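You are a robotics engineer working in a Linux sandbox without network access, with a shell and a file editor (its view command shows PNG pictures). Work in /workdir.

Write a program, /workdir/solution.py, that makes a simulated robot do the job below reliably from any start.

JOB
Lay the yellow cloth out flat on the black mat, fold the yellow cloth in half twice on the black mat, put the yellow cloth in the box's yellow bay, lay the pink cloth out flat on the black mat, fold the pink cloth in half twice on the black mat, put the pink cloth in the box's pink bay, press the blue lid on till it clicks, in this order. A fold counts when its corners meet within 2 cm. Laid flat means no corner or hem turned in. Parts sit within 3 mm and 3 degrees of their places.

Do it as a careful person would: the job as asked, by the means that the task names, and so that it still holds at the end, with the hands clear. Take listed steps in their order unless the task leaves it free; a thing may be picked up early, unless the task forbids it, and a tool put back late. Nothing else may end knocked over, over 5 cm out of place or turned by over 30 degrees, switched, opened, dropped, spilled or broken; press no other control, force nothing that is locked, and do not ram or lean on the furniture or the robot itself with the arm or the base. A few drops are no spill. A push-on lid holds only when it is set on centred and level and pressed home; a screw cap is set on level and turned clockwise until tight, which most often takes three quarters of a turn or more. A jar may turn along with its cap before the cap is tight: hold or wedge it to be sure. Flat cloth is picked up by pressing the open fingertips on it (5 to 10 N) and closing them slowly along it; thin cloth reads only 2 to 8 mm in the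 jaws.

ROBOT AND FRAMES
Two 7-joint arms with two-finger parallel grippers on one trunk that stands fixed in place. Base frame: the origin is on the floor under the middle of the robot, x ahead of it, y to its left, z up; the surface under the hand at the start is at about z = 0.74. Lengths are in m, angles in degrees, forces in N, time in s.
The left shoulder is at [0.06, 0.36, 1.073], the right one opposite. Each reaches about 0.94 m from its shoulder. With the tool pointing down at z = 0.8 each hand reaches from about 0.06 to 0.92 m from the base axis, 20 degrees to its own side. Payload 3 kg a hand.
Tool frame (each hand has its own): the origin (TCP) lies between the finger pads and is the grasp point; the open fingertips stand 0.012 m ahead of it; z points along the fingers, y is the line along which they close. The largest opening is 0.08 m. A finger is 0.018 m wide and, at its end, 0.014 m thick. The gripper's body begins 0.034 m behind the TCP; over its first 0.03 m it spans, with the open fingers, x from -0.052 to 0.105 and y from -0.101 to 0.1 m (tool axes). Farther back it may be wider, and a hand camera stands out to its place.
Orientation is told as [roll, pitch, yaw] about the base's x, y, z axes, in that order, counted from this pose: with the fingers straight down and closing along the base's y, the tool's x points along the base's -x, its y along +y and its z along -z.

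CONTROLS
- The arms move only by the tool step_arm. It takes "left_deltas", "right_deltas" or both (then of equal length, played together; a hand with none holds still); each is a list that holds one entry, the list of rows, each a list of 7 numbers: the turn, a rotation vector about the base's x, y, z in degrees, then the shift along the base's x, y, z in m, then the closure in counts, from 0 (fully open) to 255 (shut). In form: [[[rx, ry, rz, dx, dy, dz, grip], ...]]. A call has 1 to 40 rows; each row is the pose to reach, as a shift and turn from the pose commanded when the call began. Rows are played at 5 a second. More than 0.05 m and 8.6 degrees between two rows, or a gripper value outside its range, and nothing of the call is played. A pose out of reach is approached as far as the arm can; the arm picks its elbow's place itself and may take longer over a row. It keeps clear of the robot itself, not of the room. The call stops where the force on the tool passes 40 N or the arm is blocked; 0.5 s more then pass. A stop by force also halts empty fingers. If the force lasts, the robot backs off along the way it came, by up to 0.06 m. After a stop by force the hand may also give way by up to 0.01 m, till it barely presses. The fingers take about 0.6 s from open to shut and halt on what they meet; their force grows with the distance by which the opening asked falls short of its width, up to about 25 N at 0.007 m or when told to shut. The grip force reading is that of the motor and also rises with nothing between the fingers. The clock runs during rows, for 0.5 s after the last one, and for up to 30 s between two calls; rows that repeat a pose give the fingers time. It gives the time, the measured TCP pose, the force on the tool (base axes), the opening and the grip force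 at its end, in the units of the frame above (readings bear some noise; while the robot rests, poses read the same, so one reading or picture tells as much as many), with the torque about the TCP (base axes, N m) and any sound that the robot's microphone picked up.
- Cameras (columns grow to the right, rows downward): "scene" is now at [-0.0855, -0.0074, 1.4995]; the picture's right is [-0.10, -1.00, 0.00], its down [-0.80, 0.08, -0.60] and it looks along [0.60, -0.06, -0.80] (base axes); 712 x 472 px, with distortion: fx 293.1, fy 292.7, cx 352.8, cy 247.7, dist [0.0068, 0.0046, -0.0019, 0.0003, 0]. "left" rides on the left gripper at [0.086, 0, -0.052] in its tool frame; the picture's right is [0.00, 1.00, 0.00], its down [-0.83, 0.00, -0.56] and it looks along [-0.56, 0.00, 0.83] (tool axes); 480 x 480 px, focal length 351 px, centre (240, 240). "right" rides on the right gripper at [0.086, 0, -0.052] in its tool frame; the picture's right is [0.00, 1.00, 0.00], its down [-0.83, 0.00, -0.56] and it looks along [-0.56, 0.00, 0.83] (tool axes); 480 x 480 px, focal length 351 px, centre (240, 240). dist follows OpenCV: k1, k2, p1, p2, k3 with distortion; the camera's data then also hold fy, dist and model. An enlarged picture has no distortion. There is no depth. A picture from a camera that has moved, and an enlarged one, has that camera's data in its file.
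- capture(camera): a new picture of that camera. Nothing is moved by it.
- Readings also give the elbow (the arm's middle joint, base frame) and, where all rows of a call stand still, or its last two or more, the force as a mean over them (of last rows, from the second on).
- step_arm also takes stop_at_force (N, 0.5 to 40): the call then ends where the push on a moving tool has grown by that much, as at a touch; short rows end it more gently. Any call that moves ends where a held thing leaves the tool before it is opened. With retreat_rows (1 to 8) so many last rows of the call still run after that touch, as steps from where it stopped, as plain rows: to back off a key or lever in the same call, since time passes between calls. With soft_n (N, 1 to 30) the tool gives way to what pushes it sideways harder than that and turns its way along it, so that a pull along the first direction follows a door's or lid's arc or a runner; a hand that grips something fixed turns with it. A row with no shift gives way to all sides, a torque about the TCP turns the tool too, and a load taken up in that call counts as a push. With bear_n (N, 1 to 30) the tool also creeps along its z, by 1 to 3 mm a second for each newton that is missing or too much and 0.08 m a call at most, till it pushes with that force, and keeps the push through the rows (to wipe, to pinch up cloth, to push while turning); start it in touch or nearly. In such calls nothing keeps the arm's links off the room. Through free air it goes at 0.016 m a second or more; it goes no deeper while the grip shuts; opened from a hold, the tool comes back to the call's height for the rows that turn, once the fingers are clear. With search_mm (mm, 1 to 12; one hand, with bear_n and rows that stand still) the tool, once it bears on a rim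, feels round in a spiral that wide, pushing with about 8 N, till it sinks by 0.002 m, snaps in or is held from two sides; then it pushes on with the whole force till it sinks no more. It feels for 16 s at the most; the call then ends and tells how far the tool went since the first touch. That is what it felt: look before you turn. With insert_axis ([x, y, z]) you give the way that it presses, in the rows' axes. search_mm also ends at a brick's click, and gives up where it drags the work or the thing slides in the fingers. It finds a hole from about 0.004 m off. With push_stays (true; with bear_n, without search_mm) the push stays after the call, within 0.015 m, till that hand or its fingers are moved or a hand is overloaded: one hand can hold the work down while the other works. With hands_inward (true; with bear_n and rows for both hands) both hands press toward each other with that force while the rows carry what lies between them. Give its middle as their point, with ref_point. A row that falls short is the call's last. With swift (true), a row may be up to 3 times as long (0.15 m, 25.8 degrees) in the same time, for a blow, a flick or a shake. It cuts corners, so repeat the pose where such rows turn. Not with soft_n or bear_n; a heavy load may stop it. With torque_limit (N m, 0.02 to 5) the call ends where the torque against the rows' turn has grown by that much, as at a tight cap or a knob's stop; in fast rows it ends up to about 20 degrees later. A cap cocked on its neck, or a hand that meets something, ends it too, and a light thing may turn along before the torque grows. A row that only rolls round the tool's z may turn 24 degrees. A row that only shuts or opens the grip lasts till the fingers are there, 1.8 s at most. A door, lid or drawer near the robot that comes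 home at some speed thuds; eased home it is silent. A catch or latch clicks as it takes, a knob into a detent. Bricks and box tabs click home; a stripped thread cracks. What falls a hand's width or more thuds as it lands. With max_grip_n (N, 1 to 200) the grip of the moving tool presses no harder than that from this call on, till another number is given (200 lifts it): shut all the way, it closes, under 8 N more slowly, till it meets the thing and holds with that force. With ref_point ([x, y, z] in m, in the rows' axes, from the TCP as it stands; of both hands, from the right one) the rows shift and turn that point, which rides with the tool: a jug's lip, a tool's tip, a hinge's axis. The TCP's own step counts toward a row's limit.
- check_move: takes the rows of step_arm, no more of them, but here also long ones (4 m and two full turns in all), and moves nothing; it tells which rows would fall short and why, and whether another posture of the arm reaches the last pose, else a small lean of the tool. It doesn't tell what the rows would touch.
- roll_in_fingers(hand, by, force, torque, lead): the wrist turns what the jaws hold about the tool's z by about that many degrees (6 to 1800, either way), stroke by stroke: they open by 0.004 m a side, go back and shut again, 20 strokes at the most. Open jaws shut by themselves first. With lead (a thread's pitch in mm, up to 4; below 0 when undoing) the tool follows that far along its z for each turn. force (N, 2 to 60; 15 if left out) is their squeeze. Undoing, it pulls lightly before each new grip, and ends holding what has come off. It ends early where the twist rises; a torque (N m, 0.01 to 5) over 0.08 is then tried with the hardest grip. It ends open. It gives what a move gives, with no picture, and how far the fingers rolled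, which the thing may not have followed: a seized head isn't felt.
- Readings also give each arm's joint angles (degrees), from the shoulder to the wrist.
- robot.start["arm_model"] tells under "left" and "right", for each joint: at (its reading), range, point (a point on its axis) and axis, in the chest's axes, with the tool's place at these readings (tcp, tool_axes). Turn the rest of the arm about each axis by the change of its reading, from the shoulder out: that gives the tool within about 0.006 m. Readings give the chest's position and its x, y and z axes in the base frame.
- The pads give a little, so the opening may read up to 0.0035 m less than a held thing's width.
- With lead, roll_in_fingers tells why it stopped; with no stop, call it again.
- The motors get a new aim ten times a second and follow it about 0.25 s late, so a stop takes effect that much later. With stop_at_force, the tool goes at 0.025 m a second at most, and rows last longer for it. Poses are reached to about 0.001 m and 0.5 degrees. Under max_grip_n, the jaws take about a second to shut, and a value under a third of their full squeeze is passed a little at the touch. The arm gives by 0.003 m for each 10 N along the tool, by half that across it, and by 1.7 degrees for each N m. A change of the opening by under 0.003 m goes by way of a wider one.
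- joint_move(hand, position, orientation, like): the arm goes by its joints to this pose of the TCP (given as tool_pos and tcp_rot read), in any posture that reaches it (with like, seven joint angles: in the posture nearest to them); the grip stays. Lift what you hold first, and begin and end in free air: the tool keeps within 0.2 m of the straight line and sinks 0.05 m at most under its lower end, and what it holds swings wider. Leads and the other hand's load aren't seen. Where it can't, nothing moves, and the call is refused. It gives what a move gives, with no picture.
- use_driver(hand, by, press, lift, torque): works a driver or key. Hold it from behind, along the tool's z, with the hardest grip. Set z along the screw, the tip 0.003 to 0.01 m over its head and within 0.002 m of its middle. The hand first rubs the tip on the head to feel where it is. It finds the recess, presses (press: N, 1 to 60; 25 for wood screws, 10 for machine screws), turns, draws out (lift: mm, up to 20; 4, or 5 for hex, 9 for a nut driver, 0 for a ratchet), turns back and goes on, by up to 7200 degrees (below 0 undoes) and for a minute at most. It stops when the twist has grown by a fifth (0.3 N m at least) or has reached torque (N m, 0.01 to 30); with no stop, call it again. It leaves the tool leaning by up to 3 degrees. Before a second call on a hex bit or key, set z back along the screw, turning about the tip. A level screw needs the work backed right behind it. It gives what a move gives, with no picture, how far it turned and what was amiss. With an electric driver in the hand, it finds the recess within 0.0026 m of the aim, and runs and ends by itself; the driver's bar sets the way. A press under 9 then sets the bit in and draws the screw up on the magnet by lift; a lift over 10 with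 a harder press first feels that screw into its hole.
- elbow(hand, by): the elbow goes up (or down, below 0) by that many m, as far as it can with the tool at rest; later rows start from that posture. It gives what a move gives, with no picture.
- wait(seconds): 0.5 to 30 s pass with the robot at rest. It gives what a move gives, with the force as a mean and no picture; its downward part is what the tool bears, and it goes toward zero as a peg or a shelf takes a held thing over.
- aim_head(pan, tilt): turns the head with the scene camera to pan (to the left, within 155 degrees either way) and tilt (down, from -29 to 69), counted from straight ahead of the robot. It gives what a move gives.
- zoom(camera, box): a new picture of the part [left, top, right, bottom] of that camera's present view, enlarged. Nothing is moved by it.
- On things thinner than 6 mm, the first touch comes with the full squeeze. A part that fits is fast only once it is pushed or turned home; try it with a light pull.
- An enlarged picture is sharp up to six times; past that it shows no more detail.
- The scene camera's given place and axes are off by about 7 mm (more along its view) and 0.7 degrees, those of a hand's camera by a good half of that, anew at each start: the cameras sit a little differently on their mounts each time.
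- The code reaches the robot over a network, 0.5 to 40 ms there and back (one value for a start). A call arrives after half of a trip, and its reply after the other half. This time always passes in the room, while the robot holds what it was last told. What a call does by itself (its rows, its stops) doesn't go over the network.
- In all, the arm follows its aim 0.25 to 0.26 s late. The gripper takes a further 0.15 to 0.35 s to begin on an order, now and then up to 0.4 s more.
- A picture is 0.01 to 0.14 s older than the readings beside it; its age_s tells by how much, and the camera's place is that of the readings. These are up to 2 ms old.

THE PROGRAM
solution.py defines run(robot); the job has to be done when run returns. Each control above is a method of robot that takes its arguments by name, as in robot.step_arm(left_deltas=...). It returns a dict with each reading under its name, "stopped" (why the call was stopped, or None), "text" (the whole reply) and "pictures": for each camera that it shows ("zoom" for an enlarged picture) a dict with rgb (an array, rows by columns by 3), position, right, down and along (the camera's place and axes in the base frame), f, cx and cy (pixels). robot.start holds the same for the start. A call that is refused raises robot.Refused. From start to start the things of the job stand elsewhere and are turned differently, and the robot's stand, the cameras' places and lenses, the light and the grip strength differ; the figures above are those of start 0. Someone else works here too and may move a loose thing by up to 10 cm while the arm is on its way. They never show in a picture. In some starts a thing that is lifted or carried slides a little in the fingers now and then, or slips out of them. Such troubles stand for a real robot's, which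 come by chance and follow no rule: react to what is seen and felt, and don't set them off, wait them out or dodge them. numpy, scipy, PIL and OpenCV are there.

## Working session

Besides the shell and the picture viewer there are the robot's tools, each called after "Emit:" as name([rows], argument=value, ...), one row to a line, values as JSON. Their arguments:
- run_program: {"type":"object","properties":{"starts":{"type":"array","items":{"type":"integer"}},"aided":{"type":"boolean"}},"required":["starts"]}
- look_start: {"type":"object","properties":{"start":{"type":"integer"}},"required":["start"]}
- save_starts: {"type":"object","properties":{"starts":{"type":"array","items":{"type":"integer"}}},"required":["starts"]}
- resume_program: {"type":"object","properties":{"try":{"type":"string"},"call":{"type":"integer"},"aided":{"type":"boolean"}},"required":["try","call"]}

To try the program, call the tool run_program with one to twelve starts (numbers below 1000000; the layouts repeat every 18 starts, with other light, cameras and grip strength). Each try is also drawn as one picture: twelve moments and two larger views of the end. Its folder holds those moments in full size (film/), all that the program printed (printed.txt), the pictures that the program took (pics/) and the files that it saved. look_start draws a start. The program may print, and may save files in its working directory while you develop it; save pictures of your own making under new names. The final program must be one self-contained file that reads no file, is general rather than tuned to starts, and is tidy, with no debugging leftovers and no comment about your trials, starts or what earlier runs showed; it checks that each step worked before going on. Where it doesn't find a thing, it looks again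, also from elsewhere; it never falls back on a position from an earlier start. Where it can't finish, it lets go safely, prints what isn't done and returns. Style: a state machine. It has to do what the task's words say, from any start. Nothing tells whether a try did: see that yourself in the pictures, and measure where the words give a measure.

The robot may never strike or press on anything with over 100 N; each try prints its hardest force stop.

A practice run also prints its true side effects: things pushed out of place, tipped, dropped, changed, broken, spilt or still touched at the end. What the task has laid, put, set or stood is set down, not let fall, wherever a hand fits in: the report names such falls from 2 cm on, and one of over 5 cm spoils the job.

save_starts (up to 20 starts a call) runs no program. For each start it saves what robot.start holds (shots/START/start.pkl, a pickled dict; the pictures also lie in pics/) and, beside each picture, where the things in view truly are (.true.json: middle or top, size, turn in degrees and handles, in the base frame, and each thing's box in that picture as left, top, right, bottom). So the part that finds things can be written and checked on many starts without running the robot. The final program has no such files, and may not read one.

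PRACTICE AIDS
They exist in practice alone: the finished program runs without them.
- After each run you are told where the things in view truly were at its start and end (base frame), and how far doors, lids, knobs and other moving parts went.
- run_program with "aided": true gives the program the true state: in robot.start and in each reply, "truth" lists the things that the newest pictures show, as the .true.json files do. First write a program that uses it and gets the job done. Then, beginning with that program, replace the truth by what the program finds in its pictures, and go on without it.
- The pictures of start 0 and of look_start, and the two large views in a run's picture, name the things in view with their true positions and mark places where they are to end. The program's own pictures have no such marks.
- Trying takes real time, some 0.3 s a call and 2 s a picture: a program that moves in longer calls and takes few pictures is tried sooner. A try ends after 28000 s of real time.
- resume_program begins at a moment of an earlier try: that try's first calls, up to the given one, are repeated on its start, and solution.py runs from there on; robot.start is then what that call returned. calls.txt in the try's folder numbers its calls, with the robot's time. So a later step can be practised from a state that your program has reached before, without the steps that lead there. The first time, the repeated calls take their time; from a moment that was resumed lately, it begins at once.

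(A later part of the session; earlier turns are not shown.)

```bash
cd /workdir/dev; cat p5_hands.py
```

```text
# ---------------------------------------------------------------- getting about and looking

class Explorer:
    """Moves through free air and finds the things of the job."""

    def __init__(self, robot):
        self.robot = robot
        self.arms, self.eyes = Arms(robot), Eyes(robot)
        self.table = None

    def go_to(self, goals, rest=0):
        """Move through free air; a hand without a goal stands aside."""
        arms = self.arms
        low = {h: arms.shifted(h, dz=max(0.835 - arms.aim[h][2], 0.0)) for h in HANDS}
        goals = {h: goals[h] if h in goals else parked(h) for h in HANDS}
        if max(dist(goals[h][:3], arms.aim[h][:3]) + dist(goals[h][3:], arms.aim[h][3:]) / 300 for h in HANDS) > 0.006:
            rise = [low] if min(arms.aim[h][2] for h in HANDS) < 0.82 else []
            arms.travel(ways_of(rise + route(low, goals)), rest)

    def limber_up(self, hands):
        """Stand aside and bring these arms back to a roomy posture."""
        for hand in hands:
            self.go_to({})
            self.arms.resume_posture(hand)

    def pictures_from(self, stance):
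        """The hand cameras' views from these poses, with the fingers open."""
        self.arms.gap = {h: OPEN for h in HANDS}
        self.go_to(stance, rest=2)
        return [self.eyes.capture(hand) for hand in stance]

    def look_down(self, place, z, yaw=0.0):
        """The right hand's view of a place from high above it."""
        eye = np.array([*place, z + 0.36])
        return self.pictures_from({"right": vantage("right", eye, [*place, z], wrap(yaw, 180))})[0]

    def views_around(self):
        """Views of the table from ever new places."""
        self.go_to({}, rest=2)
        yield self.eyes.capture("scene")
        for x, y in itertools.product((0.5, 0.75), (0.35, 0.0, -0.35)):
            hand = "left" if y >= 0 else "right"
            eye = np.array([x - 0.05, y + SIDE[hand] * 0.08, 1.2])
            yield self.pictures_from({hand: vantage(hand, eye, [x, y, TABLE_Z])})[0]
        self.go_to({})
        for pan in (30, -30, 0):
            self.robot.aim_head(pan=pan, tilt=52)
            yield self.eyes.capture("scene")

    def search(self, name, spot, inspect, hint=None):
        """What `inspect` makes of the hinted place, or else of a place that `spot` finds in a wider view."""
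        guesses = itertools.chain([hint], map(spot, self.views_around()))
        for guess in guesses:
            found = None if guess is None else inspect(guess)
            if found is not None:
                return found
        raise Mishap(f"the {name} is not in sight")

    def find_mat(self):
        """The mat, measured from five places that also calibrate the cameras."""
        def inspect(mat):
            (x, y), target = mat.centre, [*mat.centre, MAT_Z]
            self.go_to({})
            views = [self.eyes.zoom_on(self.eyes.capture("scene"), with_height(mat.corners(0.04), MAT_Z))]
            views += self.pictures_from({h: aimed([min(x - 0.02, 0.58), y + SIDE[h] * 0.26, MAT_Z + 0.36], target,
                                                  -SIDE[h] * 90) for h in HANDS})
            views += self.pictures_from(side_by_side(mat.centre))
            return calibrate(self.eyes, views, mat)

        return self.search("black mat", spot_mat, inspect)

    def find_box(self, hint=None):
        def inspect(guess):
            view = self.look_down(guess.centre, RIM_Z, guess.yaw)
            guess = spot_box(view)
            if guess is None:
                return None
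            fine = self.eyes.zoom_on(view, with_height(guess.corners(0.02), RIM_Z))
            trace("save", "box", dict(whole=view, fine=fine))  # DEV
            return measure_box(fine, guess)

        return self.search("box", spot_box, inspect, hint)

    def find_lid(self, hint=None):
        def inspect(guess):
            view = self.look_down(guess.centre, LID_SIGHT_Z, guess.yaw)
            guess = spot_lid(view)
            trace("save", "lid", dict(whole=view))  # DEV
            return guess and measure_lid(view, guess)

        return self.search("lid", spot_lid, inspect, hint)

    def find_cloth(self, colour, hint=None):
        sight = self.search(f"{colour} cloth", lambda view: spot_cloth(view, colour),
                            lambda place: self.look_at(colour, place), hint)
        self.table.clutter = sight.clutter()
        return sight

    def look_at(self, colour, place):
        """The cloth near a place, seen from two sides; None if it is not wholly in view."""
        aside = place[1] - self.table.mat.centre[1]
        if abs(aside) < 0.15:
            stances = [side_by_side(place)]
        else:
            hand = "left" if aside > 0 else "right"
            stances = [{hand: vantage(hand, np.array([place[0], place[1] + dy, MAT_Z + 0.34]), [*place, MAT_Z])}
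                       for dy in (-0.1, 0.1)]
        views = []
        for stance in stances:
            for whole in self.pictures_from(stance):
                mask = cloth_mask(whole, colour, (whole.eye[2] - MAT_Z) / whole.focal[0])
                if mask is None or mask.sum() < 2000 or mask.sum() > mask[2:-2, 2:-2].sum():
                    return None
                views.append(self.eyes.sharpen(whole, mask))
        trace("save", "sight", dict(views=views, colour=colour, mat=self.table.mat, box=self.table.box))  # DEV
        return Sight(views, colour)


def side_by_side(place):
    """Poses from which both hands look at a place between them."""
    return {h: aimed([min(place[0], 0.52), place[1] + SIDE[h] * 0.14, MAT_Z + 0.38], [*place, MAT_Z]) for h in HANDS}


# ---------------------------------------------------------------- handling a cloth

CLOTH_GRIP_N = 9
PRESS_N = 5
FOLD_GAP = 0.037
END_REACH = 0.03
PACKET_REACH = 0.042
BOTH_LAYERS = 0.0045
LANDING_LEAN = 16
FIRST_FOLD_YAW = 50
SECOND_FOLD_YAW = -45


class ClothHandler(Explorer):
    """Pinches, spreads, folds and stows a cloth."""

    def set_jaws(self, gaps):
        self.arms.set_gap(gaps, max_grip_n=CLOTH_GRIP_N if self.holding() else 200)

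    def holding(self):
        return [h for h in HANDS if self.arms.gap[h] == 0 and self.arms.width(h) > 0.001]

    # ---- taking hold and letting go

    def touch_down(self, hands, push=PRESS_N):
        arms = self.arms
        for _ in range(4):
            arms.play({h: [arms.aim[h]] * 3 for h in hands}, bear_n=push)
            if all(arms.force(h)[2] > push / 3 for h in hands):
                return

    def set_fingertips(self, poses, push=PRESS_N):
        self.arms.move({h: [drawn_back(p, d) for d in (0.024, 0.012, 0.005)] for h, p in poses.items()})
        self.touch_down(poses, push)

    def work_jaws(self, hands, gap, push=PRESS_N, squeeze=CLOTH_GRIP_N):
        """Close or open the fingers while their tips press on the cloth."""
        arms = self.arms
        for _ in range(4):
            if arms.play({h: [arms.aim[h]] for h in hands}, {h: [gap] for h in hands}, bear_n=push, max_grip_n=squeeze):
                break

    def work_jaws_along(self, hand, gap, shift, push=PRESS_N):
        """The same, in step with a shift of the hand; the jaws, which lag, get their orders one row early."""
        arms, first = self.arms, self.arms.width(hand)
        shares = np.linspace(0, 1, max(round(abs(gap - first) / 0.005), 1) + 1)
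        arms.play({hand: [arms.shifted(hand, *(shift * share)) for share in shares]},
                  {hand: [first + (gap - first) * share for share in (*shares[1:], 1.0)]}, bear_n=push, max_grip_n=200)

    def close_on_cloth(self, hands):
        """Close the pressed fingertips along the cloth, and lift a little to feel what stays in them."""
        arms = self.arms
        self.work_jaws(hands, 0.0)
        trace("widths", [arms.width(h) for h in hands])  # DEV
        thick = [h for h in hands if arms.width(h) > 0.006]
        if thick:
            arms.play({h: [arms.aim[h]] * 5 for h in thick}, bear_n=2, max_grip_n=2 * CLOTH_GRIP_N)
            trace("widths+", [arms.width(h) for h in hands])  # DEV
        lifted = {h: arms.shifted(h, dz=0.014) for h in hands}
        arms.move(lifted, rest=2) or arms.move(lifted, rest=2)
        trace("lifted", [arms.width(h) for h in hands])  # DEV

    def pinch(self, poses, gaps, deeper):
        """Pinch the cloth up at these poses; a hand that comes up empty tries once more, shifted by `deeper`."""
        arms = self.arms
        self.set_jaws(gaps)
        self.go_to({h: above(p, 0.075) for h, p in poses.items()})
        self.set_fingertips(poses)
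        self.close_on_cloth(poses)
        empty = [h for h in poses if h not in self.holding()]
        if empty:
            again = {h: poses[h] + [*deeper[h], 0, 0, 0, 0] for h in empty}
            arms.move({h: above(again[h], 0.04) for h in empty})
            self.set_jaws({h: gaps[h] + 0.008 for h in empty})
            self.set_fingertips(again)
            self.close_on_cloth(empty)
        if any(h not in self.holding() for h in poses):
            raise Mishap("a pinch came up empty")

    def carry(self, stages, **options):
        """Move through these stages with the cloth in hand."""
        arms, hands = self.arms, list(stages[0])
        for _ in range(3):
            done = arms.move(ways_of(stages), **options)
            if any(h not in self.holding() for h in hands):
                raise Mishap("the cloth slipped from a hand")
            if done:
                return
            stages = stages[int(np.argmin([dist(s[hands[0]][:3], arms.aim[hands[0]][:3]) for s in stages])):]
        raise Mishap(arms.reply["stopped"] or "a pose was out of reach")

    def lift_off(self, hands):
        arms = self.arms
        arms.move({h: [arms.shifted(h, dz=0.015), arms.shifted(h, dz=0.08)] for h in hands})

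    def release(self, hands, gap=0.036):
        self.arms.set_gap({h: gap for h in hands})
        self.lift_off(hands)

    def put_down(self):
        """After a mishap: lay whatever cloth is still held on the mat, let go and rise."""
        arms, hands = self.arms, self.holding()
        if hands and max(arms.aim[h][2] for h in hands) > PINCH_Z + 0.03:
            for h in set(HANDS) - set(hands):
                arms.move({h: [arms.shifted(h, dz=0.05), parked(h)]})
            middle = np.mean([arms.aim[h][:2] for h in hands], 0)
            way = unit(np.mean([SHOULDER[h][:2] for h in hands], 0) - self.table.mat.centre)
            top = 1.09 if len(hands) == 1 else 1.0
            for place, z in ((middle, top), (self.table.mat.centre - 0.18 * way, top),
                             (self.table.mat.centre + 0.13 * way, PINCH_Z + 0.008)):
                shift = place - np.mean([arms.aim[h][:2] for h in hands], 0)
                stage = {h: within_reach(h, pose(arms.aim[h][:2] + shift, z, arms.aim[h][5])) for h in hands}
                arms.move(stage) or arms.move(stage)
        arms.set_gap({h: max(arms.gap[h], 0.036) for h in HANDS})
        arms.move({h: arms.shifted(h, dz=max(0.86 - arms.aim[h][2], 0.0)) for h in HANDS})

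    # ---- laying flat

    def shake(self, hands, heights):
        arms = self.arms
        arms.play({h: [arms.shifted(h, dz=dz) for dz in heights] for h in hands}, swift=True)

    def drag(self, hand, grip, tip):
        """Lift the cloth by one tip and trail it across the mat."""
        _, hang, laid = self.table.plan_trail(hand, grip.yaw, tip.out)
        self.pinch({hand: pose(grip.xy, PINCH_Z, grip.yaw)}, {hand: grip.gap}, {hand: -0.012 * tip.out})
        lifted = within_reach(hand, pose(grip.xy * 0.8 + hang[:2] * 0.2, 1.05, grip.yaw))
        self.carry([{hand: lifted}, {hand: hang}], step=0.07, turn=16, swift=True)
        self.shake([hand], (0.07, -0.03, 0.07, -0.03, 0.07, 0, 0, 0))
        self.carry([{hand: above(laid, 0.008)}, {hand: laid}])
        self.release([hand])

    def stretch(self, pair, limit=0.31):
        """Draw the hands apart till the cloth is taut between them."""
        arms = self.arms
        line = arms.aim["left"][:3] - arms.aim["right"][:3]
        grow = unit(line) * (limit - np.linalg.norm(line)) / 2
        arms.move({h: arms.shifted(h, *(SIDE[h] * grow)) for h in HANDS}, step=0.01, stop_at_force=1.5)
        pair.span = dist(arms.aim["left"][:2], arms.aim["right"][:2]) - 0.003
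        trace("span", pair.span)  # DEV
        if len(self.holding()) < 2:
            raise Mishap("the cloth slipped from a hand")

    def spread(self, pair, way, body, gentle):
        """Lift the cloth by two tips, stretch it, shake it out and trail it along the mat."""
        table, grips, yaw = self.table, pair.grips, self.table.mat.yaw
        forward = way * direction(yaw)
        end = table.landing_for(pair, way)
        self.pinch(pair.pinches(), {h: grips[h].gap for h in HANDS},
                   {h: 0.01 * unit(body - grips[h].xy) for h in HANDS})
        pair.span -= 0.003
        self.carry(pair.swing(end - TRAIL * forward, yaw, (0.1, 0.27)))
        self.stretch(pair)
        wider = table.landing_for(pair, way)
        end = table.mat.at([0.03 * way, 0.03]) if wider is None else wider
        if not gentle:
            self.carry([pair.at(end - TRAIL * forward, yaw, 0.27)])
            self.shake(HANDS, (0.06, -0.02, 0.06, -0.02, 0.04, 0, 0))
        last = [pair.at(end + forward * ahead, yaw, height) for ahead, height in ((0.012, 0.038), (0.0, 0.012))]
        self.carry([pair.at(end - TRAIL * forward, yaw, 0.245),
                    *({h: leaned(p, forward, LANDING_LEAN) for h, p in stage.items()} for stage in last)])
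        self.release(HANDS)

    def slide(self, first, last, gap=0.0, push=4):
        """Press the fingertips on the cloth and draw it along."""
        arms = self.arms
        self.set_jaws({h: gap for h in first})
        self.go_to({h: above(p, 0.06) for h, p in first.items()})
        self.set_fingertips(first, push)
        for _ in range(3):
            if arms.move({h: above(p, arms.aim[h][2] - p[2]) for h, p in last.items()}, step=0.008, bear_n=push):
                break
        self.lift_off(first)

    def part_fingers(self, hand, p, shift, gap):
        """Press the shut fingertips on the cloth and open them along it, while the hand shifts."""
        self.set_jaws({hand: 0.0})
        self.go_to({hand: above(p, 0.06)})
        self.set_fingertips({hand: p})
        self.work_jaws_along(hand, gap, shift)
        self.lift_off([hand])

    # ---- folding

    def fold_square(self, sight):
        """Lift the flat cloth by its middle line so that its halves hang, and trail them down on the mat.

        The strip comes to lie aslant, with its open side to the left.
        """
        arms, half, ridge = self.arms, CLOTH_SIZE / 2, FOLD_GAP / 2
        left, right = sight.side_middles(0)
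        across = unit(left - right)
        pair = Pair({"left": Grip(left - across * 0.012), "right": Grip(right + across * 0.012)})
        self.pinch(pair.pinches(), {h: FOLD_GAP for h in HANDS}, {h: -0.004 * SIDE[h] * across for h in HANDS})
        forward, top = -direction(FIRST_FOLD_YAW), half - ridge + 0.032
        end = self.table.mat.centre + [0, 0.004] + forward * (half / 2 - ridge + 0.011)
        self.carry([pair.at(pair.centre, pair.yaw, top)], step=0.03)
        self.carry(pair.swing(end - forward * (top + 0.04), FIRST_FOLD_YAW, (top, top))[1:], rest=3)
        self.carry([pair.at(end - forward * short, FIRST_FOLD_YAW, height)
                    for short, height in ((0.015, 0.028), (0.002, 0.016), (0.0, 0.008))], step=0.025)
        arms.set_gap({h: 0.024 for h in HANDS})
        arms.move({h: [arms.shifted(h, *(forward * ahead), up)
                       for ahead, up in ((ridge - 0.011, 0.01), (ridge - 0.002, 0.03), (ridge, 0.08))] for h in HANDS})

    def scoop(self, point, out, reach):
        """Hold layered cloth down with one finger while the other sweeps in under its edge; the thickness taken."""
        arms, gap, push = self.arms, reach + 0.007, 6
        p = leaned(pose(point + out * (gap / 2 - reach), PINCH_Z + 0.002, wrap(heading(out) + 90, 180)), -out, 3.5)
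        self.set_jaws({"right": gap})
        self.go_to({"right": above(p, 0.07)})
        self.set_fingertips({"right": p}, push)
        self.work_jaws_along("right", 0.012, -out * (gap - 0.008) / 2, push)
        self.work_jaws(["right"], 0.0, push, 2 * CLOTH_GRIP_N)
        trace("scooped", arms.width("right")); trace("own", self, "right")  # DEV
        return arms.width("right") if "right" in self.holding() else 0.0

    def fold_strip(self, sight):
        """Carry the strip's end that lies toward the box over to its other end."""
        arms, strip = self.arms, Rectangle.around(sight.edge, SECOND_FOLD_YAW)
        out = strip.axes[0]
        near, far = (sight.edge_toward(strip.centre, sense * out) for sense in (1, -1))
        radius, yaw = dist(near, far) / 2 - END_REACH, wrap(heading(out) + 90, 180)

        def over(along, height, lean):
            return leaned(pose((near + far) / 2 - out * along, PINCH_Z + height, yaw), -out, lean)

        if self.scoop(near, out, END_REACH) < BOTH_LAYERS:
            arms.move({"right": arms.shifted("right", *(out * 0.8 * END_REACH), 0.012)})
            self.release(["right"], 0.04)
            raise Mishap("the strip's lower layer was not taken along")
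        arc = ((0.012 - radius, 0.022), (-0.4 * radius, 0.045), (0.0, 0.05), (0.6 * radius, 0.04), (radius + 0.002, 0.016))
        self.carry([{"right": over(along, height, 4)} for along, height in arc], step=0.02)
        arms.set_gap({"right": 0.045})
        arms.move({"right": [over(radius + along, height, 8)
                             for along, height in ((0.035, 0.018), (0.06, 0.022), (0.065, 0.08))]}, step=0.015)

    # ---- stowing

    def stow(self, sight, colour):
        """Tow the packet by its last fold over the box's wall into the bay, and smooth out what the jaws gathered."""
        arms = self.arms
        packet = Rectangle.around(sight.edge, SECOND_FOLD_YAW)
        out = packet.axes[0]
        if not self.scoop(sight.edge_toward(packet.centre, out), out, PACKET_REACH):
            raise Mishap("the packet's edge was missed")
        stages = [{"right": p} for p in self.table.plan_stow(arms.aim["right"], out, colour)]
        self.carry(stages, step=0.025)
        back = unit(stages[-2]["right"][:2] - stages[-1]["right"][:2])
        self.touch_down(["right"], 4)
        self.work_jaws_along("right", PACKET_REACH, back * (PACKET_REACH - 0.005) / 2, 4)
        self.lift_off(["right"])

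    def fetch(self, sight):
        """Pinch the cloth up wherever there is room for the fingers, and bring it to the mat."""
        arms, box = self.arms, self.table.box
        inside = -np.min([bay_of(box, colour).outside(sight.cells) for colour in BAY_PLACE], 0)
        room = np.maximum(box.outside(sight.cells), inside)
        depth = sight.grid.read(ndimage.distance_transform_edt(sight.cover), sight.cells) * sight.grid.cell
        place = sight.cells[np.argmax(np.minimum(room, 0.045) * 3 + np.minimum(depth, 0.04))]
        hand = "left" if place[1] > self.table.mat.centre[1] else "right"
        p = within_reach(hand, pose(place, PINCH_Z, wrap(box.yaw, 180)))
        self.set_jaws({hand: PINCH_GAP})
        self.go_to({hand: above(p, 0.1)})
        arms.move({hand: above(p, -0.004)}, step=0.02, stop_at_force=3)
        self.touch_down([hand])
        self.close_on_cloth([hand])
        if hand not in self.holding():
            raise Mishap("a pinch came up empty")
        self.carry([{hand: within_reach(hand, pose(place, 1.09, p[5]))}])
        self.put_down()


# ---------------------------------------------------------------- handling the lid

HANDLE_GAP = 0.06
HANDLE_WIDTH = (0.015, 0.026)
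CARRY_Z = 0.82
PLUG_SIZE = np.array([0.341, 0.167])
LID_PRESS_N = 30


class LidHandler(Explorer):
    """Takes the lid by its handle and presses it on the box."""

    def holds_lid(self):
        return self.arms.gap["right"] == 0 and HANDLE_WIDTH[0] < self.arms.width("right") < HANDLE_WIDTH[1]

    def take_lid(self, lid):
        """Feel for the lid's top on both sides of its handle, and grip the handle just above it."""
        arms, grasp = self.arms, drawn_back(lid, TIP)
        arms.set_gap({"right": HANDLE_GAP}, max_grip_n=200)
        self.go_to({"right": drawn_back(grasp, 0.12)}, rest=2)
        if not still_there(self.eyes.capture("right"), lid):
            raise Mishap("the lid has been moved")
        arms.go({"right": drawn_back(grasp, 0.04)})
        if not arms.move({"right": drawn_back(grasp, 0.009)}, step=0.01, stop_at_force=3):
            raise Mishap("the fingers met something above the lid")
        arms.move({"right": drawn_back(grasp, -0.008)}, step=0.002, stop_at_force=3)
        arms.move({"right": drawn_back(arms.aim["right"], 0.003)})
        arms.play({"right": [arms.aim["right"]] * 3}, {"right": [0.0] * 3})
        if not self.holds_lid():
            raise Mishap("the lid's handle was missed")

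    def carry_lid(self, way, **options):
        done = self.arms.move({"right": way}, **options)
        if not self.holds_lid():
            raise Mishap("the lid slipped from the hand")
        return done

    def bring_lid(self, place, yaw):
        """Carry the lid level, just over the height of the box's rim, to a place."""
        now = self.arms.aim["right"]
        self.carry_lid(pose(now, max(CARRY_Z, now[2] + 0.01), now[5]), step=0.02, rest=1)
        self.carry_lid(pose(place, CARRY_Z, yaw), step=0.03, rest=2)

    def lower_lid(self, depth, push):
        """Lower the lid till it touches; the hand's height there."""
        if self.carry_lid(self.arms.shifted("right", dz=-depth), step=0.003, stop_at_force=push):
            raise Mishap("the lid met nothing to rest on")
        return self.arms.measured("right")[2]

    def seat_lid(self):
        """Dip one corner of the lid's plug into the box, draw it up to the end wall and the side wall, and level it."""
        box = Rectangle(self.table.box.centre, wrap(self.table.box.yaw, 180), BOX_SIZE)
        clear, past = 0.007, 0.004
        self.bring_lid(box.at([-clear, clear]), box.yaw)
        on_rim = self.lower_lid(0.022, 6)

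        def tipped(along, across, pitch, roll, depth=0.004):
            drop = np.sin(np.radians([pitch, roll])) @ PLUG_SIZE / 2
            return pose(box.at([along, across]), on_rim + drop - depth, box.yaw, pitch, roll)

        self.carry_lid([tipped(-clear, clear, 0, 0, -0.005), tipped(-clear, clear, 1.5, 2.5, -0.001)])
        for stage in ((-clear, clear, 1.5, 2.5), (past, clear, 1.5, 2.5), (past, clear, 0, 2.5), (past, -past, 0, 2.5),
                      (past, -past, 0, 0)):
            self.carry_lid(tipped(*stage), step=0.003, turn=0.6, stop_at_force=10)
            trace("@", stage, self.arms.force("right").round(), self.arms.reply["right_moment"], bool(self.arms.reply["stopped"]))  # DEV
        sunk = on_rim - self.lower_lid(0.008, 5)
        trace("@ rim", on_rim, "sunk", 1000 * sunk, self.arms.reply["right_moment"])  # DEV
        if sunk < 0.0035:
            raise Mishap("the lid found no seat")
        self.carry_lid(tipped(-0.001, 0.001, 0, 0, sunk - 0.001), step=0.003, stop_at_force=10)

    def press_home(self):
        """Push the lid down till it clicks; whether it did."""
        arms = self.arms
        for push in (LID_PRESS_N / 2, LID_PRESS_N, LID_PRESS_N):
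            if not self.clicked():
                arms.play({"right": [arms.aim["right"]] * 4}, bear_n=push)
                trace("@ press", push, arms.force("right"), arms.measured("right")[2], arms.heard)  # DEV
        return self.clicked()

    def clicked(self):
        return "snap" in self.arms.heard or "click" in self.arms.heard

    def leave_lid(self):
        arms = self.arms
        arms.set_gap({"right": HANDLE_GAP})
        arms.move({"right": arms.shifted("right", dz=0.06)})

    def press_on_handle(self):
        """Let the lid settle by itself, and push on its handle with the shut fingers; whether it clicked."""
        arms = self.arms
        self.leave_lid()
        arms.set_gap({"right": 0.0})
        arms.move({"right": arms.shifted("right", dz=-0.05)}, step=0.004, stop_at_force=4)
        return self.press_home()

    def lay_lid_aside(self):
        self.bring_lid(self.table.mat.centre, wrap(self.table.box.yaw, 180))
        self.carry_lid(self.arms.shifted("right", dz=-0.04))
        self.lower_lid(0.03, 4)
        self.leave_lid()


class Worker(ClothHandler, LidHandler):
    """All the robot's skills."""
```

```bash
cd /workdir/dev; cat p1_core.py
```

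```text
"""Flatten, fold and box two cloths with a two-armed robot, then press the lid on."""
import collections
import copy
import functools
import itertools
import math

import cv2
import numpy as np
from scipy import ndimage, optimize
from scipy.spatial.transform import Rotation

HANDS = ("left", "right")
SIDE = {"left": 1.0, "right": -1.0}
SHOULDER = {"left": np.array([0.06, 0.36, 1.073]), "right": np.array([0.06, -0.36, 1.073])}
TOOL_DOWN = np.diag([-1.0, 1.0, -1.0])
CAMERA_PLACE = np.array([0.086, 0.0, -0.052])
CAMERA_LEAN = math.atan2(0.56, 0.83)
TIP = 0.012
OPEN = 0.08
TABLE_Z = 0.74
MAT_Z = 0.742
MAT_SIZE = 0.33
CLOTH_SIZE = 0.258
BOX_SIZE = (0.35, 0.176)
RIM_Z = 0.78
FLOOR_Z = 0.744


# ---------------------------------------------------------------- geometry

def unit(v):
    v = np.asarray(v, float)
    return v / max(np.linalg.norm(v), 1e-12)


def dist(a, b):
    return float(np.linalg.norm(np.asarray(a, float) - np.asarray(b, float)))


def perp(v):
    return np.array([-v[1], v[0]])


def cross(a, b):
    return a[..., 0] * b[..., 1] - a[..., 1] * b[..., 0]


def heading(v):
    return math.degrees(math.atan2(v[1], v[0]))


def direction(degrees):
    return np.array([math.cos(math.radians(degrees)), math.sin(math.radians(degrees))])


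def wrap(angle, period=360.0, about=0.0):
    """The angle, shifted by whole periods to lie nearest to `about`."""
    return (angle - about + period / 2) % period - period / 2 + about


def pose(xy, z, yaw=0.0, pitch=0.0, roll=0.0):
    """A tool pose as x, y, z, roll, pitch, yaw."""
    return np.array([xy[0], xy[1], z, roll, pitch, yaw], float)


def tool_axes(p):
    return Rotation.from_euler("xyz", p[3:], degrees=True).as_matrix() @ TOOL_DOWN


def aimed(eye, target, yaw=0.0):
    """The tool pose that puts the hand camera at `eye`, looking at `target`."""
    d = Rotation.from_euler("z", -yaw, degrees=True).apply(unit(np.subtract(target, eye)))
    roll = math.asin(np.clip(d[1] / math.cos(CAMERA_LEAN), -1, 1))
    pitch = math.atan2(math.tan(CAMERA_LEAN), math.cos(roll)) - math.atan2(d[0], -d[2])
    p = pose(eye, eye[2], yaw, math.degrees(pitch), math.degrees(roll))
    p[:3] -= tool_axes(p) @ CAMERA_PLACE
    return p


def stretch_of_arm(hand, p):
    """Distance from the shoulder to the wrist at a tool pose; the arm is straight at 0.719 m."""
    z = tool_axes(p)[:, 2]
    flange = p[:3] - 0.207 * z
    back = SHOULDER[hand] - flange
    return dist(flange + 0.088 * unit(back - z * (back @ z)), SHOULDER[hand])


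# ---------------------------------------------------------------- arms

class Mishap(Exception):
    """A step did not go as planned."""


class Arms:
    """Both arms, driven through absolute tool poses."""

    def __init__(self, robot):
        self.robot = robot
        self.reply = robot.start
        self.aim = {h: np.zeros(6) for h in HANDS}
        self.gap = {}
        self.heard = ""
        for h in HANDS:
            self.aim[h] = self.measured(h)
            self.gap[h] = OPEN if self.width(h) > 0.07 else 0.0

    def measured(self, hand):
        p = np.array([*self.reply[hand + "_tool_pos"], *self.reply[hand + "_tcp_rot"]], float)
        p[5] = wrap(p[5], about=self.aim[hand][5])
        return p

    def force(self, hand):
        return np.array(self.reply[hand + "_contact_force"], float)

    def width(self, hand):
        return self.reply[hand + "_grip_width"]

    def _deltas(self, hand, poses, gaps):
        start = self.aim[hand]
        undo = tool_axes(start).T
        rows = []
        for p, gap in zip(poses, gaps):
            turn = Rotation.from_matrix(tool_axes(p) @ undo).as_rotvec(degrees=True)
            closure = int(round(255 * (1 - np.clip(gap / OPEN, 0, 1))))
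            rows.append([*map(float, turn), *map(float, p[:3] - start[:3]), closure])
        return [rows]

    def play(self, rows, gaps=None, **options):
        """Play equally long lists of poses; False if the robot stopped short."""
        count = len(next(iter(rows.values())))
        gaps = {h: (gaps or {}).get(h, [self.gap[h]] * count) for h in rows}
        first = 0
        while first < count:
            last = first + 1
            while (last < min(count, first + 40)
                   and all(abs(rows[h][last][5] - self.aim[h][5]) < 160 for h in rows)):
                last += 1
            deltas = {h + "_deltas": self._deltas(h, rows[h][first:last], gaps[h][first:last]) for h in rows}
            self.reply = self.robot.step_arm(**deltas, **options)
            stopped = bool(self.reply["stopped"])
            self.heard += str(self.reply.get("heard") or "")
            trace("step", self, options)  # DEV
            for h in rows:
                self.aim[h] = np.array(rows[h][last - 1], float)
                self.gap[h] = gaps[h][last - 1]
                found = self.measured(h)
                astray = dist(found[:3], self.aim[h][:3]) > 0.012 or np.abs(found - self.aim[h])[3:].max() > 4
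                if stopped or astray or "bear_n" in options or "out of reach" in self.reply["text"]:
                    stopped |= astray and "out of reach" in self.reply["text"]
                    self.aim[h] = found
            if stopped:
                return False
            first = last
        return True

    def rows_through(self, ways, step, turn):
        """Rows that lead the hands, in step with each other, through their way points."""
        rows = {h: [] for h in ways}
        at = {h: self.aim[h] for h in ways}
        for goals in zip(*ways.values()):
            goals = dict(zip(ways, goals))
            count = max(max(dist(goals[h][:3], at[h][:3]) / step, dist(goals[h][3:], at[h][3:]) / turn)
                        for h in ways)
            count = max(1, math.ceil(count))
            for h in ways:
                rows[h] += [at[h] + (goals[h] - at[h]) * (i + 1) / count for i in range(count)]
            at = goals
        return rows

    def move(self, ways, step=0.045, turn=8.0, rest=0, **options):
        ways = {h: np.atleast_2d(w) for h, w in ways.items()}
        rows = self.rows_through(ways, step, turn)
        return self.play({h: r + [r[-1]] * rest for h, r in rows.items()}, **options)

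    def go(self, ways, **options):
        """A move that has to reach its end."""
        if not self.move(ways, **options):
            raise Mishap(self.reply["stopped"] or "a pose was out of reach")

    def travel(self, ways, rest=0):
        """A quick move through free air."""
        self.go(ways, step=0.085, turn=16.0, rest=rest, swift=True)

    def cramped(self, hand):
        """Whether the elbow has wandered in toward the robot's middle."""
        return SIDE[hand] * self.reply[hand + "_elbow"][1] < 0.2

    def resume_posture(self, hand):
        """Keep the tool where it is and bring the arm's joints back near their first posture."""
        p = self.measured(hand)
        self.reply = self.robot.joint_move(hand=hand, position=p[:3].tolist(), orientation=p[3:].tolist(),
                                           like=list(self.robot.start[hand + "_joint angles"]))
        trace("step", self, "joint_move"); trace("joints", self.reply[hand + "_joint angles"])  # DEV
        self.aim[hand] = self.measured(hand)

    def shifted(self, hand, dx=0.0, dy=0.0, dz=0.0):
        return self.aim[hand] + [dx, dy, dz, 0, 0, 0]

    def set_gap(self, gaps, **options):
        return self.play({h: [self.aim[h]] for h in gaps}, {h: [g] for h, g in gaps.items()}, **options)


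# ---------------------------------------------------------------- cameras

class View:
    """A picture together with its camera, corrected by the mount's calibrated error."""

    def __init__(self, camera, picture, error):
        self.camera = camera
        self.rgb = np.ascontiguousarray(picture["rgb"], np.uint8)
        self.focal = np.array([picture["f"], picture.get("fy", picture["f"])], float)
        self.centre = np.array([picture["cx"], picture["cy"]], float) - 0.5
        self.lens = np.array(picture.get("dist", np.zeros(5)), float)
        self.given_eye = np.array(picture["position"], float)
        self.given_axes = np.column_stack([picture["right"], picture["down"], picture["along"]])
        self.correct(error)

    def correct(self, error):
        self.eye = self.given_eye + self.given_axes @ error[:3]
        self.axes = self.given_axes @ Rotation.from_rotvec(error[3:]).as_matrix()

    def pixels(self, points):
        local = (np.asarray(points, float) - self.eye) @ self.axes
        depth = np.maximum(local[..., 2], 1e-6)
        x, y = local[..., 0] / depth, local[..., 1] / depth
        if self.lens.any():
            k1, k2, p1, p2, k3 = self.lens
            r2 = np.minimum(x * x + y * y, 4.0)
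            k = 1 + r2 * (k1 + r2 * (k2 + r2 * k3))
            x, y = (x * k + 2 * p1 * x * y + p2 * (r2 + 2 * x * x),
                    y * k + p1 * (r2 + 2 * y * y) + 2 * p2 * x * y)
        return np.stack([x, y], -1) * self.focal + self.centre

    def on_plane(self, pixels, z):
        """Where the rays through these pixels meet the level plane at height z."""
        flat = (np.asarray(pixels, float).reshape(-1, 2) - self.centre) / self.focal
        if self.lens.any():
            flat = cv2.undistortPoints(flat[:, None], np.eye(3), self.lens)[:, 0]
        rays = np.column_stack([flat, np.ones(len(flat))]) @ self.axes.T
        return self.eye[:2] + rays[:, :2] * ((z - self.eye[2]) / rays[:, 2:])

    def sample(self, xy, z):
        """The colours seen at an array of points on the level plane at height z."""
        points = np.concatenate([xy, np.broadcast_to(z, xy.shape[:-1])[..., None]], -1)
        where = self.pixels(points).astype(np.float32)
        return cv2.remap(self.rgb, where[..., 0], where[..., 1], cv2.INTER_LINEAR)

    def from_above(self, grid, z, image=None):
        """The picture (or an image of its size) redrawn on a map of the level plane at height z."""
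        image = self.rgb if image is None else image
        if self.lens.any():
            where = self.pixels(with_height(grid.points, z)).astype(np.float32)
            return cv2.remap(image, where[..., 0], where[..., 1], cv2.INTER_LINEAR)
        to_world = np.column_stack([[0, -grid.cell, 0], [-grid.cell, 0, 0], [*grid.origin, z] - self.eye])
        lens = np.array([[self.focal[0], 0, self.centre[0]], [0, self.focal[1], self.centre[1]], [0, 0, 1]])
        return cv2.warpPerspective(image, lens @ self.axes.T @ to_world, (grid.size, grid.size),
                                   flags=cv2.INTER_LINEAR | cv2.WARP_INVERSE_MAP)

    def raised(self, xy, z_from, z_to):
        """Points seen on one level plane, moved along their rays to another."""
        return self.eye[:2] + (xy - self.eye[:2]) * (self.eye[2] - z_to) / (self.eye[2] - z_from)


class Grid:
    """A square map of the table: rows run toward the robot, columns to its right."""

    def __init__(self, centre, half, cell):
        self.cell = cell
        self.size = int(round(2 * half / cell))
        self.origin = np.asarray(centre[:2], float) + (self.size - 1) * cell / 2

    def points(self):
        return self.xy(np.stack(np.meshgrid(np.arange(self.size), np.arange(self.size)), -1))

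    def cells(self, mask):
        return self.xy(np.argwhere(mask)[:, ::-1])

    def xy(self, pixels):
        return self.origin - np.asarray(pixels, float)[..., ::-1] * self.cell

    def pixels(self, xy):
        return ((self.origin - np.asarray(xy, float)) / self.cell)[..., ::-1]

    def read(self, image, xy):
        at = np.clip(np.round(self.pixels(xy)).astype(int), 0, self.size - 1)
        return image[at[..., 1], at[..., 0]]

    def fill(self, polygon):
        image = np.zeros((self.size, self.size), np.uint8)
        cv2.fillPoly(image, [np.round(self.pixels(polygon) * 8).astype(np.int32)], 1, shift=3)
        return image > 0


class Eyes:
    """The three cameras and what is known of their mounting errors."""

    def __init__(self, robot):
        self.robot = robot
        self.error = {camera: np.zeros(6) for camera in ("scene", *HANDS)}

    def capture(self, camera):
        picture = self.robot.capture(camera=camera)["pictures"][camera]
        return View(camera, picture, self.error[camera])

    def zoom(self, camera, box):
        picture = self.robot.zoom(camera=camera, box=[float(b) for b in box])["pictures"]["zoom"]
        return View(camera, picture, self.error[camera])

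    def zoom_on(self, whole, points):
        """An enlarged picture of the part of the view `whole` that holds these points."""
        height, width = whole.rgb.shape[:2]
        pixels = whole.pixels(points)
        low, high = pixels.min(0), pixels.max(0)
        scale = float(np.clip(max((high - low) / [width, height]), 1 / 6, 1.0))
        size = np.array([width, height]) * scale
        corner = np.clip((low + high - size) / 2, 0, [width, height] - size)
        return self.zoom(whole.camera, [*corner, *(corner + size)])

    def sharpen(self, whole, mask, factor=3):
        """A hand camera's view at a finer scale, pieced together from enlargements of the masked part."""
        fine = copy.copy(whole)
        fine.rgb = cv2.resize(whole.rgb, None, fx=factor, fy=factor, interpolation=cv2.INTER_CUBIC)
        fine.focal, fine.centre = whole.focal * factor, (whole.centre + 0.5) * factor - 0.5
        size = len(mask) // factor
        wanted = cv2.dilate(mask.astype(np.uint8), disc(4)) > 0
        starts = []
        for used in (np.flatnonzero(wanted.any(0)), np.flatnonzero(wanted.any(1))):
            low, span = used[0], used[-1] + 1 - used[0]
            count = math.ceil(span / size)
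            row = low + (span - count * size) // 2 + size * np.arange(count)
            starts.append(np.clip(row, 0, len(mask) - size))
        for left, top in itertools.product(*starts):
            if mask[top:top + size, left:left + size].any():
                tile = self.zoom(whole.camera, [left, top, left + size, top + size])
                target = fine.rgb[top * factor:(top + size) * factor, left * factor:(left + size) * factor]
                piece = cv2.resize(tile.rgb, target.shape[1::-1]).astype(np.float32)
                target[:] = np.clip(piece * (target.mean((0, 1)) / piece.mean((0, 1))), 0, 255)
        return fine


class Rectangle:
    """A level rectangle: its middle, the heading of its first axis and its two side lengths."""

    def __init__(self, centre, yaw, size):
        self.centre = np.array(centre, float)
        self.yaw = float(yaw)
        self.size = np.array(size, float)

    @property
    def axes(self):
        return np.array([direction(self.yaw), direction(self.yaw + 90)])

    def at(self, local):
        return self.centre + np.asarray(local, float) @ self.axes

    def local(self, xy):
        return (np.asarray(xy, float) - self.centre) @ self.axes.T

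    def corners(self, grow=0.0):
        return self.at(np.array([[1, 1], [-1, 1], [-1, -1], [1, -1]]) * (self.size / 2 + grow))

    def outside(self, xy):
        """How far points lie outside (below 0: inside) the rectangle."""
        return (np.abs(self.local(xy)) - self.size / 2).max(-1)

    @staticmethod
    def around(points, yaw_near=0.0):
        """The smallest rectangle round the points, its first axis within 45 degrees of yaw_near."""
        angle = cv2.minAreaRect((np.asarray(points) * 1000).astype(np.float32))[2]
        box = Rectangle((0, 0), wrap(angle, 90, yaw_near), (0, 0))
        local = box.local(points)
        low, high = local.min(0), local.max(0)
        return Rectangle(box.at((low + high) / 2), box.yaw, high - low)


def with_height(xy, z):
    xy = np.asarray(xy, float)
    return np.concatenate([xy, np.full(xy.shape[:-1] + (1,), z)], -1)


def disc(radius):
    return cv2.getStructuringElement(cv2.MORPH_ELLIPSE, (2 * radius + 1, 2 * radius + 1))


def opened(mask, radius):
    return cv2.morphologyEx(mask.astype(np.uint8), cv2.MORPH_OPEN, disc(radius)) > 0


def closed(mask, radius):
    return cv2.morphologyEx(mask.astype(np.uint8), cv2.MORPH_CLOSE, disc(radius)) > 0


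def blobs(mask, least=1):
    """The connected parts of a mask with at least so many pixels, the largest first."""
    count, labels, stats, _ = cv2.connectedComponentsWithStats(mask.astype(np.uint8))
    order = sorted(range(1, count), key=lambda i: -stats[i, cv2.CC_STAT_AREA])
    return [labels == i for i in order if stats[i, cv2.CC_STAT_AREA] >= least]


def colour_mask(rgb, colour, fullness=1.0):
    hsv = cv2.cvtColor(cv2.GaussianBlur(rgb, (3, 3), 0), cv2.COLOR_RGB2HSV).astype(int)
    hue, saturation, value = hsv[..., 0] * 2, hsv[..., 1], hsv[..., 2]
    if colour == "yellow":
        return (hue > 32) & (hue < 72) & (saturation > 115 * fullness) & (value > 35)
    return ((hue > 310) | (hue < 12)) & (saturation > 62 * fullness) & (value > 45)


# ---------------------------------------------------------------- the mat and the calibration

def spot_mat(view):
    """The dark square on the table, or None."""
    grid = Grid((0.6, 0.0), 0.55, 0.003)
    rgb = view.from_above(grid, MAT_Z)
    value = rgb.max(2).astype(float)
    side = int(MAT_SIZE / grid.cell)
    inner = ndimage.uniform_filter(value, int(side * 0.85))
    rough = np.sqrt(np.maximum(ndimage.uniform_filter(value ** 2, int(side * 0.85)) - inner ** 2, 0))
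    ring = (ndimage.uniform_filter(value, side + 16) * (side + 16) ** 2
            - ndimage.uniform_filter(value, side) * side ** 2) / ((side + 16) ** 2 - side ** 2)
    score = (ring - inner - rough) / (ring + 20)
    row, column = np.unravel_index(np.argmax(score), score.shape)
    dark = opened(closed(value < (inner[row, column] + ring[row, column]) / 2, 1), 4)
    for blob in blobs(dark, side * side // 2):
        if blob[row, column]:
            mat = Rectangle.around(grid.points[blob])
            if np.abs(mat.size - MAT_SIZE).max() < 0.03:
                return Rectangle(mat.centre, mat.yaw, (MAT_SIZE, MAT_SIZE))
    return None


def border_line_pixels(view, line, reach):
    """Pixels on the light line printed along the mat's edge, with the side that each belongs to."""
    found, sides = [], []
    offsets = np.arange(-reach, reach, 0.00025)
    along = np.linspace(-0.9, 0.9, 25) * line.size[0] / 2
    dark = np.percentile(view.sample(Grid(line.centre, 0.14, 0.01).points, MAT_Z).min(2), 25)
    for side in range(4):
        out = direction(line.yaw + 90 * side)
        points = (line.centre + out * (line.size[0] / 2 + offsets)[None, :, None]
                  + perp(out) * along[:, None, None])
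        profiles = np.mean([view.sample(points + perp(out) * s, MAT_Z).astype(float).min(2)
                            for s in (-0.002, 0.0, 0.002)], 0)
        profiles = ndimage.gaussian_filter1d(profiles, 2.0, axis=1)
        flanks = np.maximum(profiles[:, :-32], profiles[:, 32:])
        ridge = (profiles[:, 16:-16] - flanks) * (flanks < 1.3 * dark + 10)
        for profile, strength, row in zip(profiles, ridge, points):
            k = int(np.argmax(strength)) + 16
            ground = max(profile[k - 16], profile[k + 16])
            if strength.max() > 0.25 * ground + 6:
                weight = np.maximum(profile[k - 12:k + 13] - (profile[k] + ground) / 2, 0)
                found.append(weight @ row[k - 12:k + 13] / weight.sum())
                sides.append(side)
    return view.pixels(with_height(np.reshape(found, (-1, 2)), MAT_Z)), np.array(sides, int)


def calibrate(eyes, views, mat):
    """Fit the cameras' mounting errors and the mat's place to its printed line in several views."""
    cameras = list(eyes.error)
    spread = np.concatenate([[0.007] * 3 + [0.012] * 3 if c == "scene" else [0.004] * 3 + [0.007] * 3
                             for c in cameras])

    def unpack(x):
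        for view in views:
            k = 4 + 6 * cameras.index(view.camera)
            view.correct(x[k:k + 6])
        return Rectangle(x[:2], math.degrees(x[2]), (x[3], x[3]))

    def misfit(x, seen):
        line = unpack(x)
        outward = np.array([direction(line.yaw + 90 * side) for side in range(4)])
        parts = [(((view.on_plane(pixels, MAT_Z) - line.centre) * outward[sides]).sum(1) - x[3] / 2) / 0.001
                 for view, (pixels, sides) in zip(views, seen) if len(sides)]
        return np.concatenate(parts + [x[4:] / spread])

    x = np.concatenate([mat.centre, [math.radians(mat.yaw), MAT_SIZE - 0.02], *eyes.error.values()])
    for reach in (0.055, 0.010):
        line = unpack(x)
        seen = [border_line_pixels(view, line, reach) for view in views]
        if sum(len(sides) for _, sides in seen) < 40 * len(views):
            return None
        x = optimize.least_squares(misfit, x, args=(seen,), loss="soft_l1", x_scale=0.001).x
    trace("calib", x, misfit(x, seen), [len(s) for _, s in seen])  # DEV
    line = unpack(x)
    for i, camera in enumerate(cameras):
        eyes.error[camera] = x[4 + 6 * i:10 + 6 * i]
    return Rectangle(line.centre, line.yaw, (MAT_SIZE, MAT_SIZE))
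```

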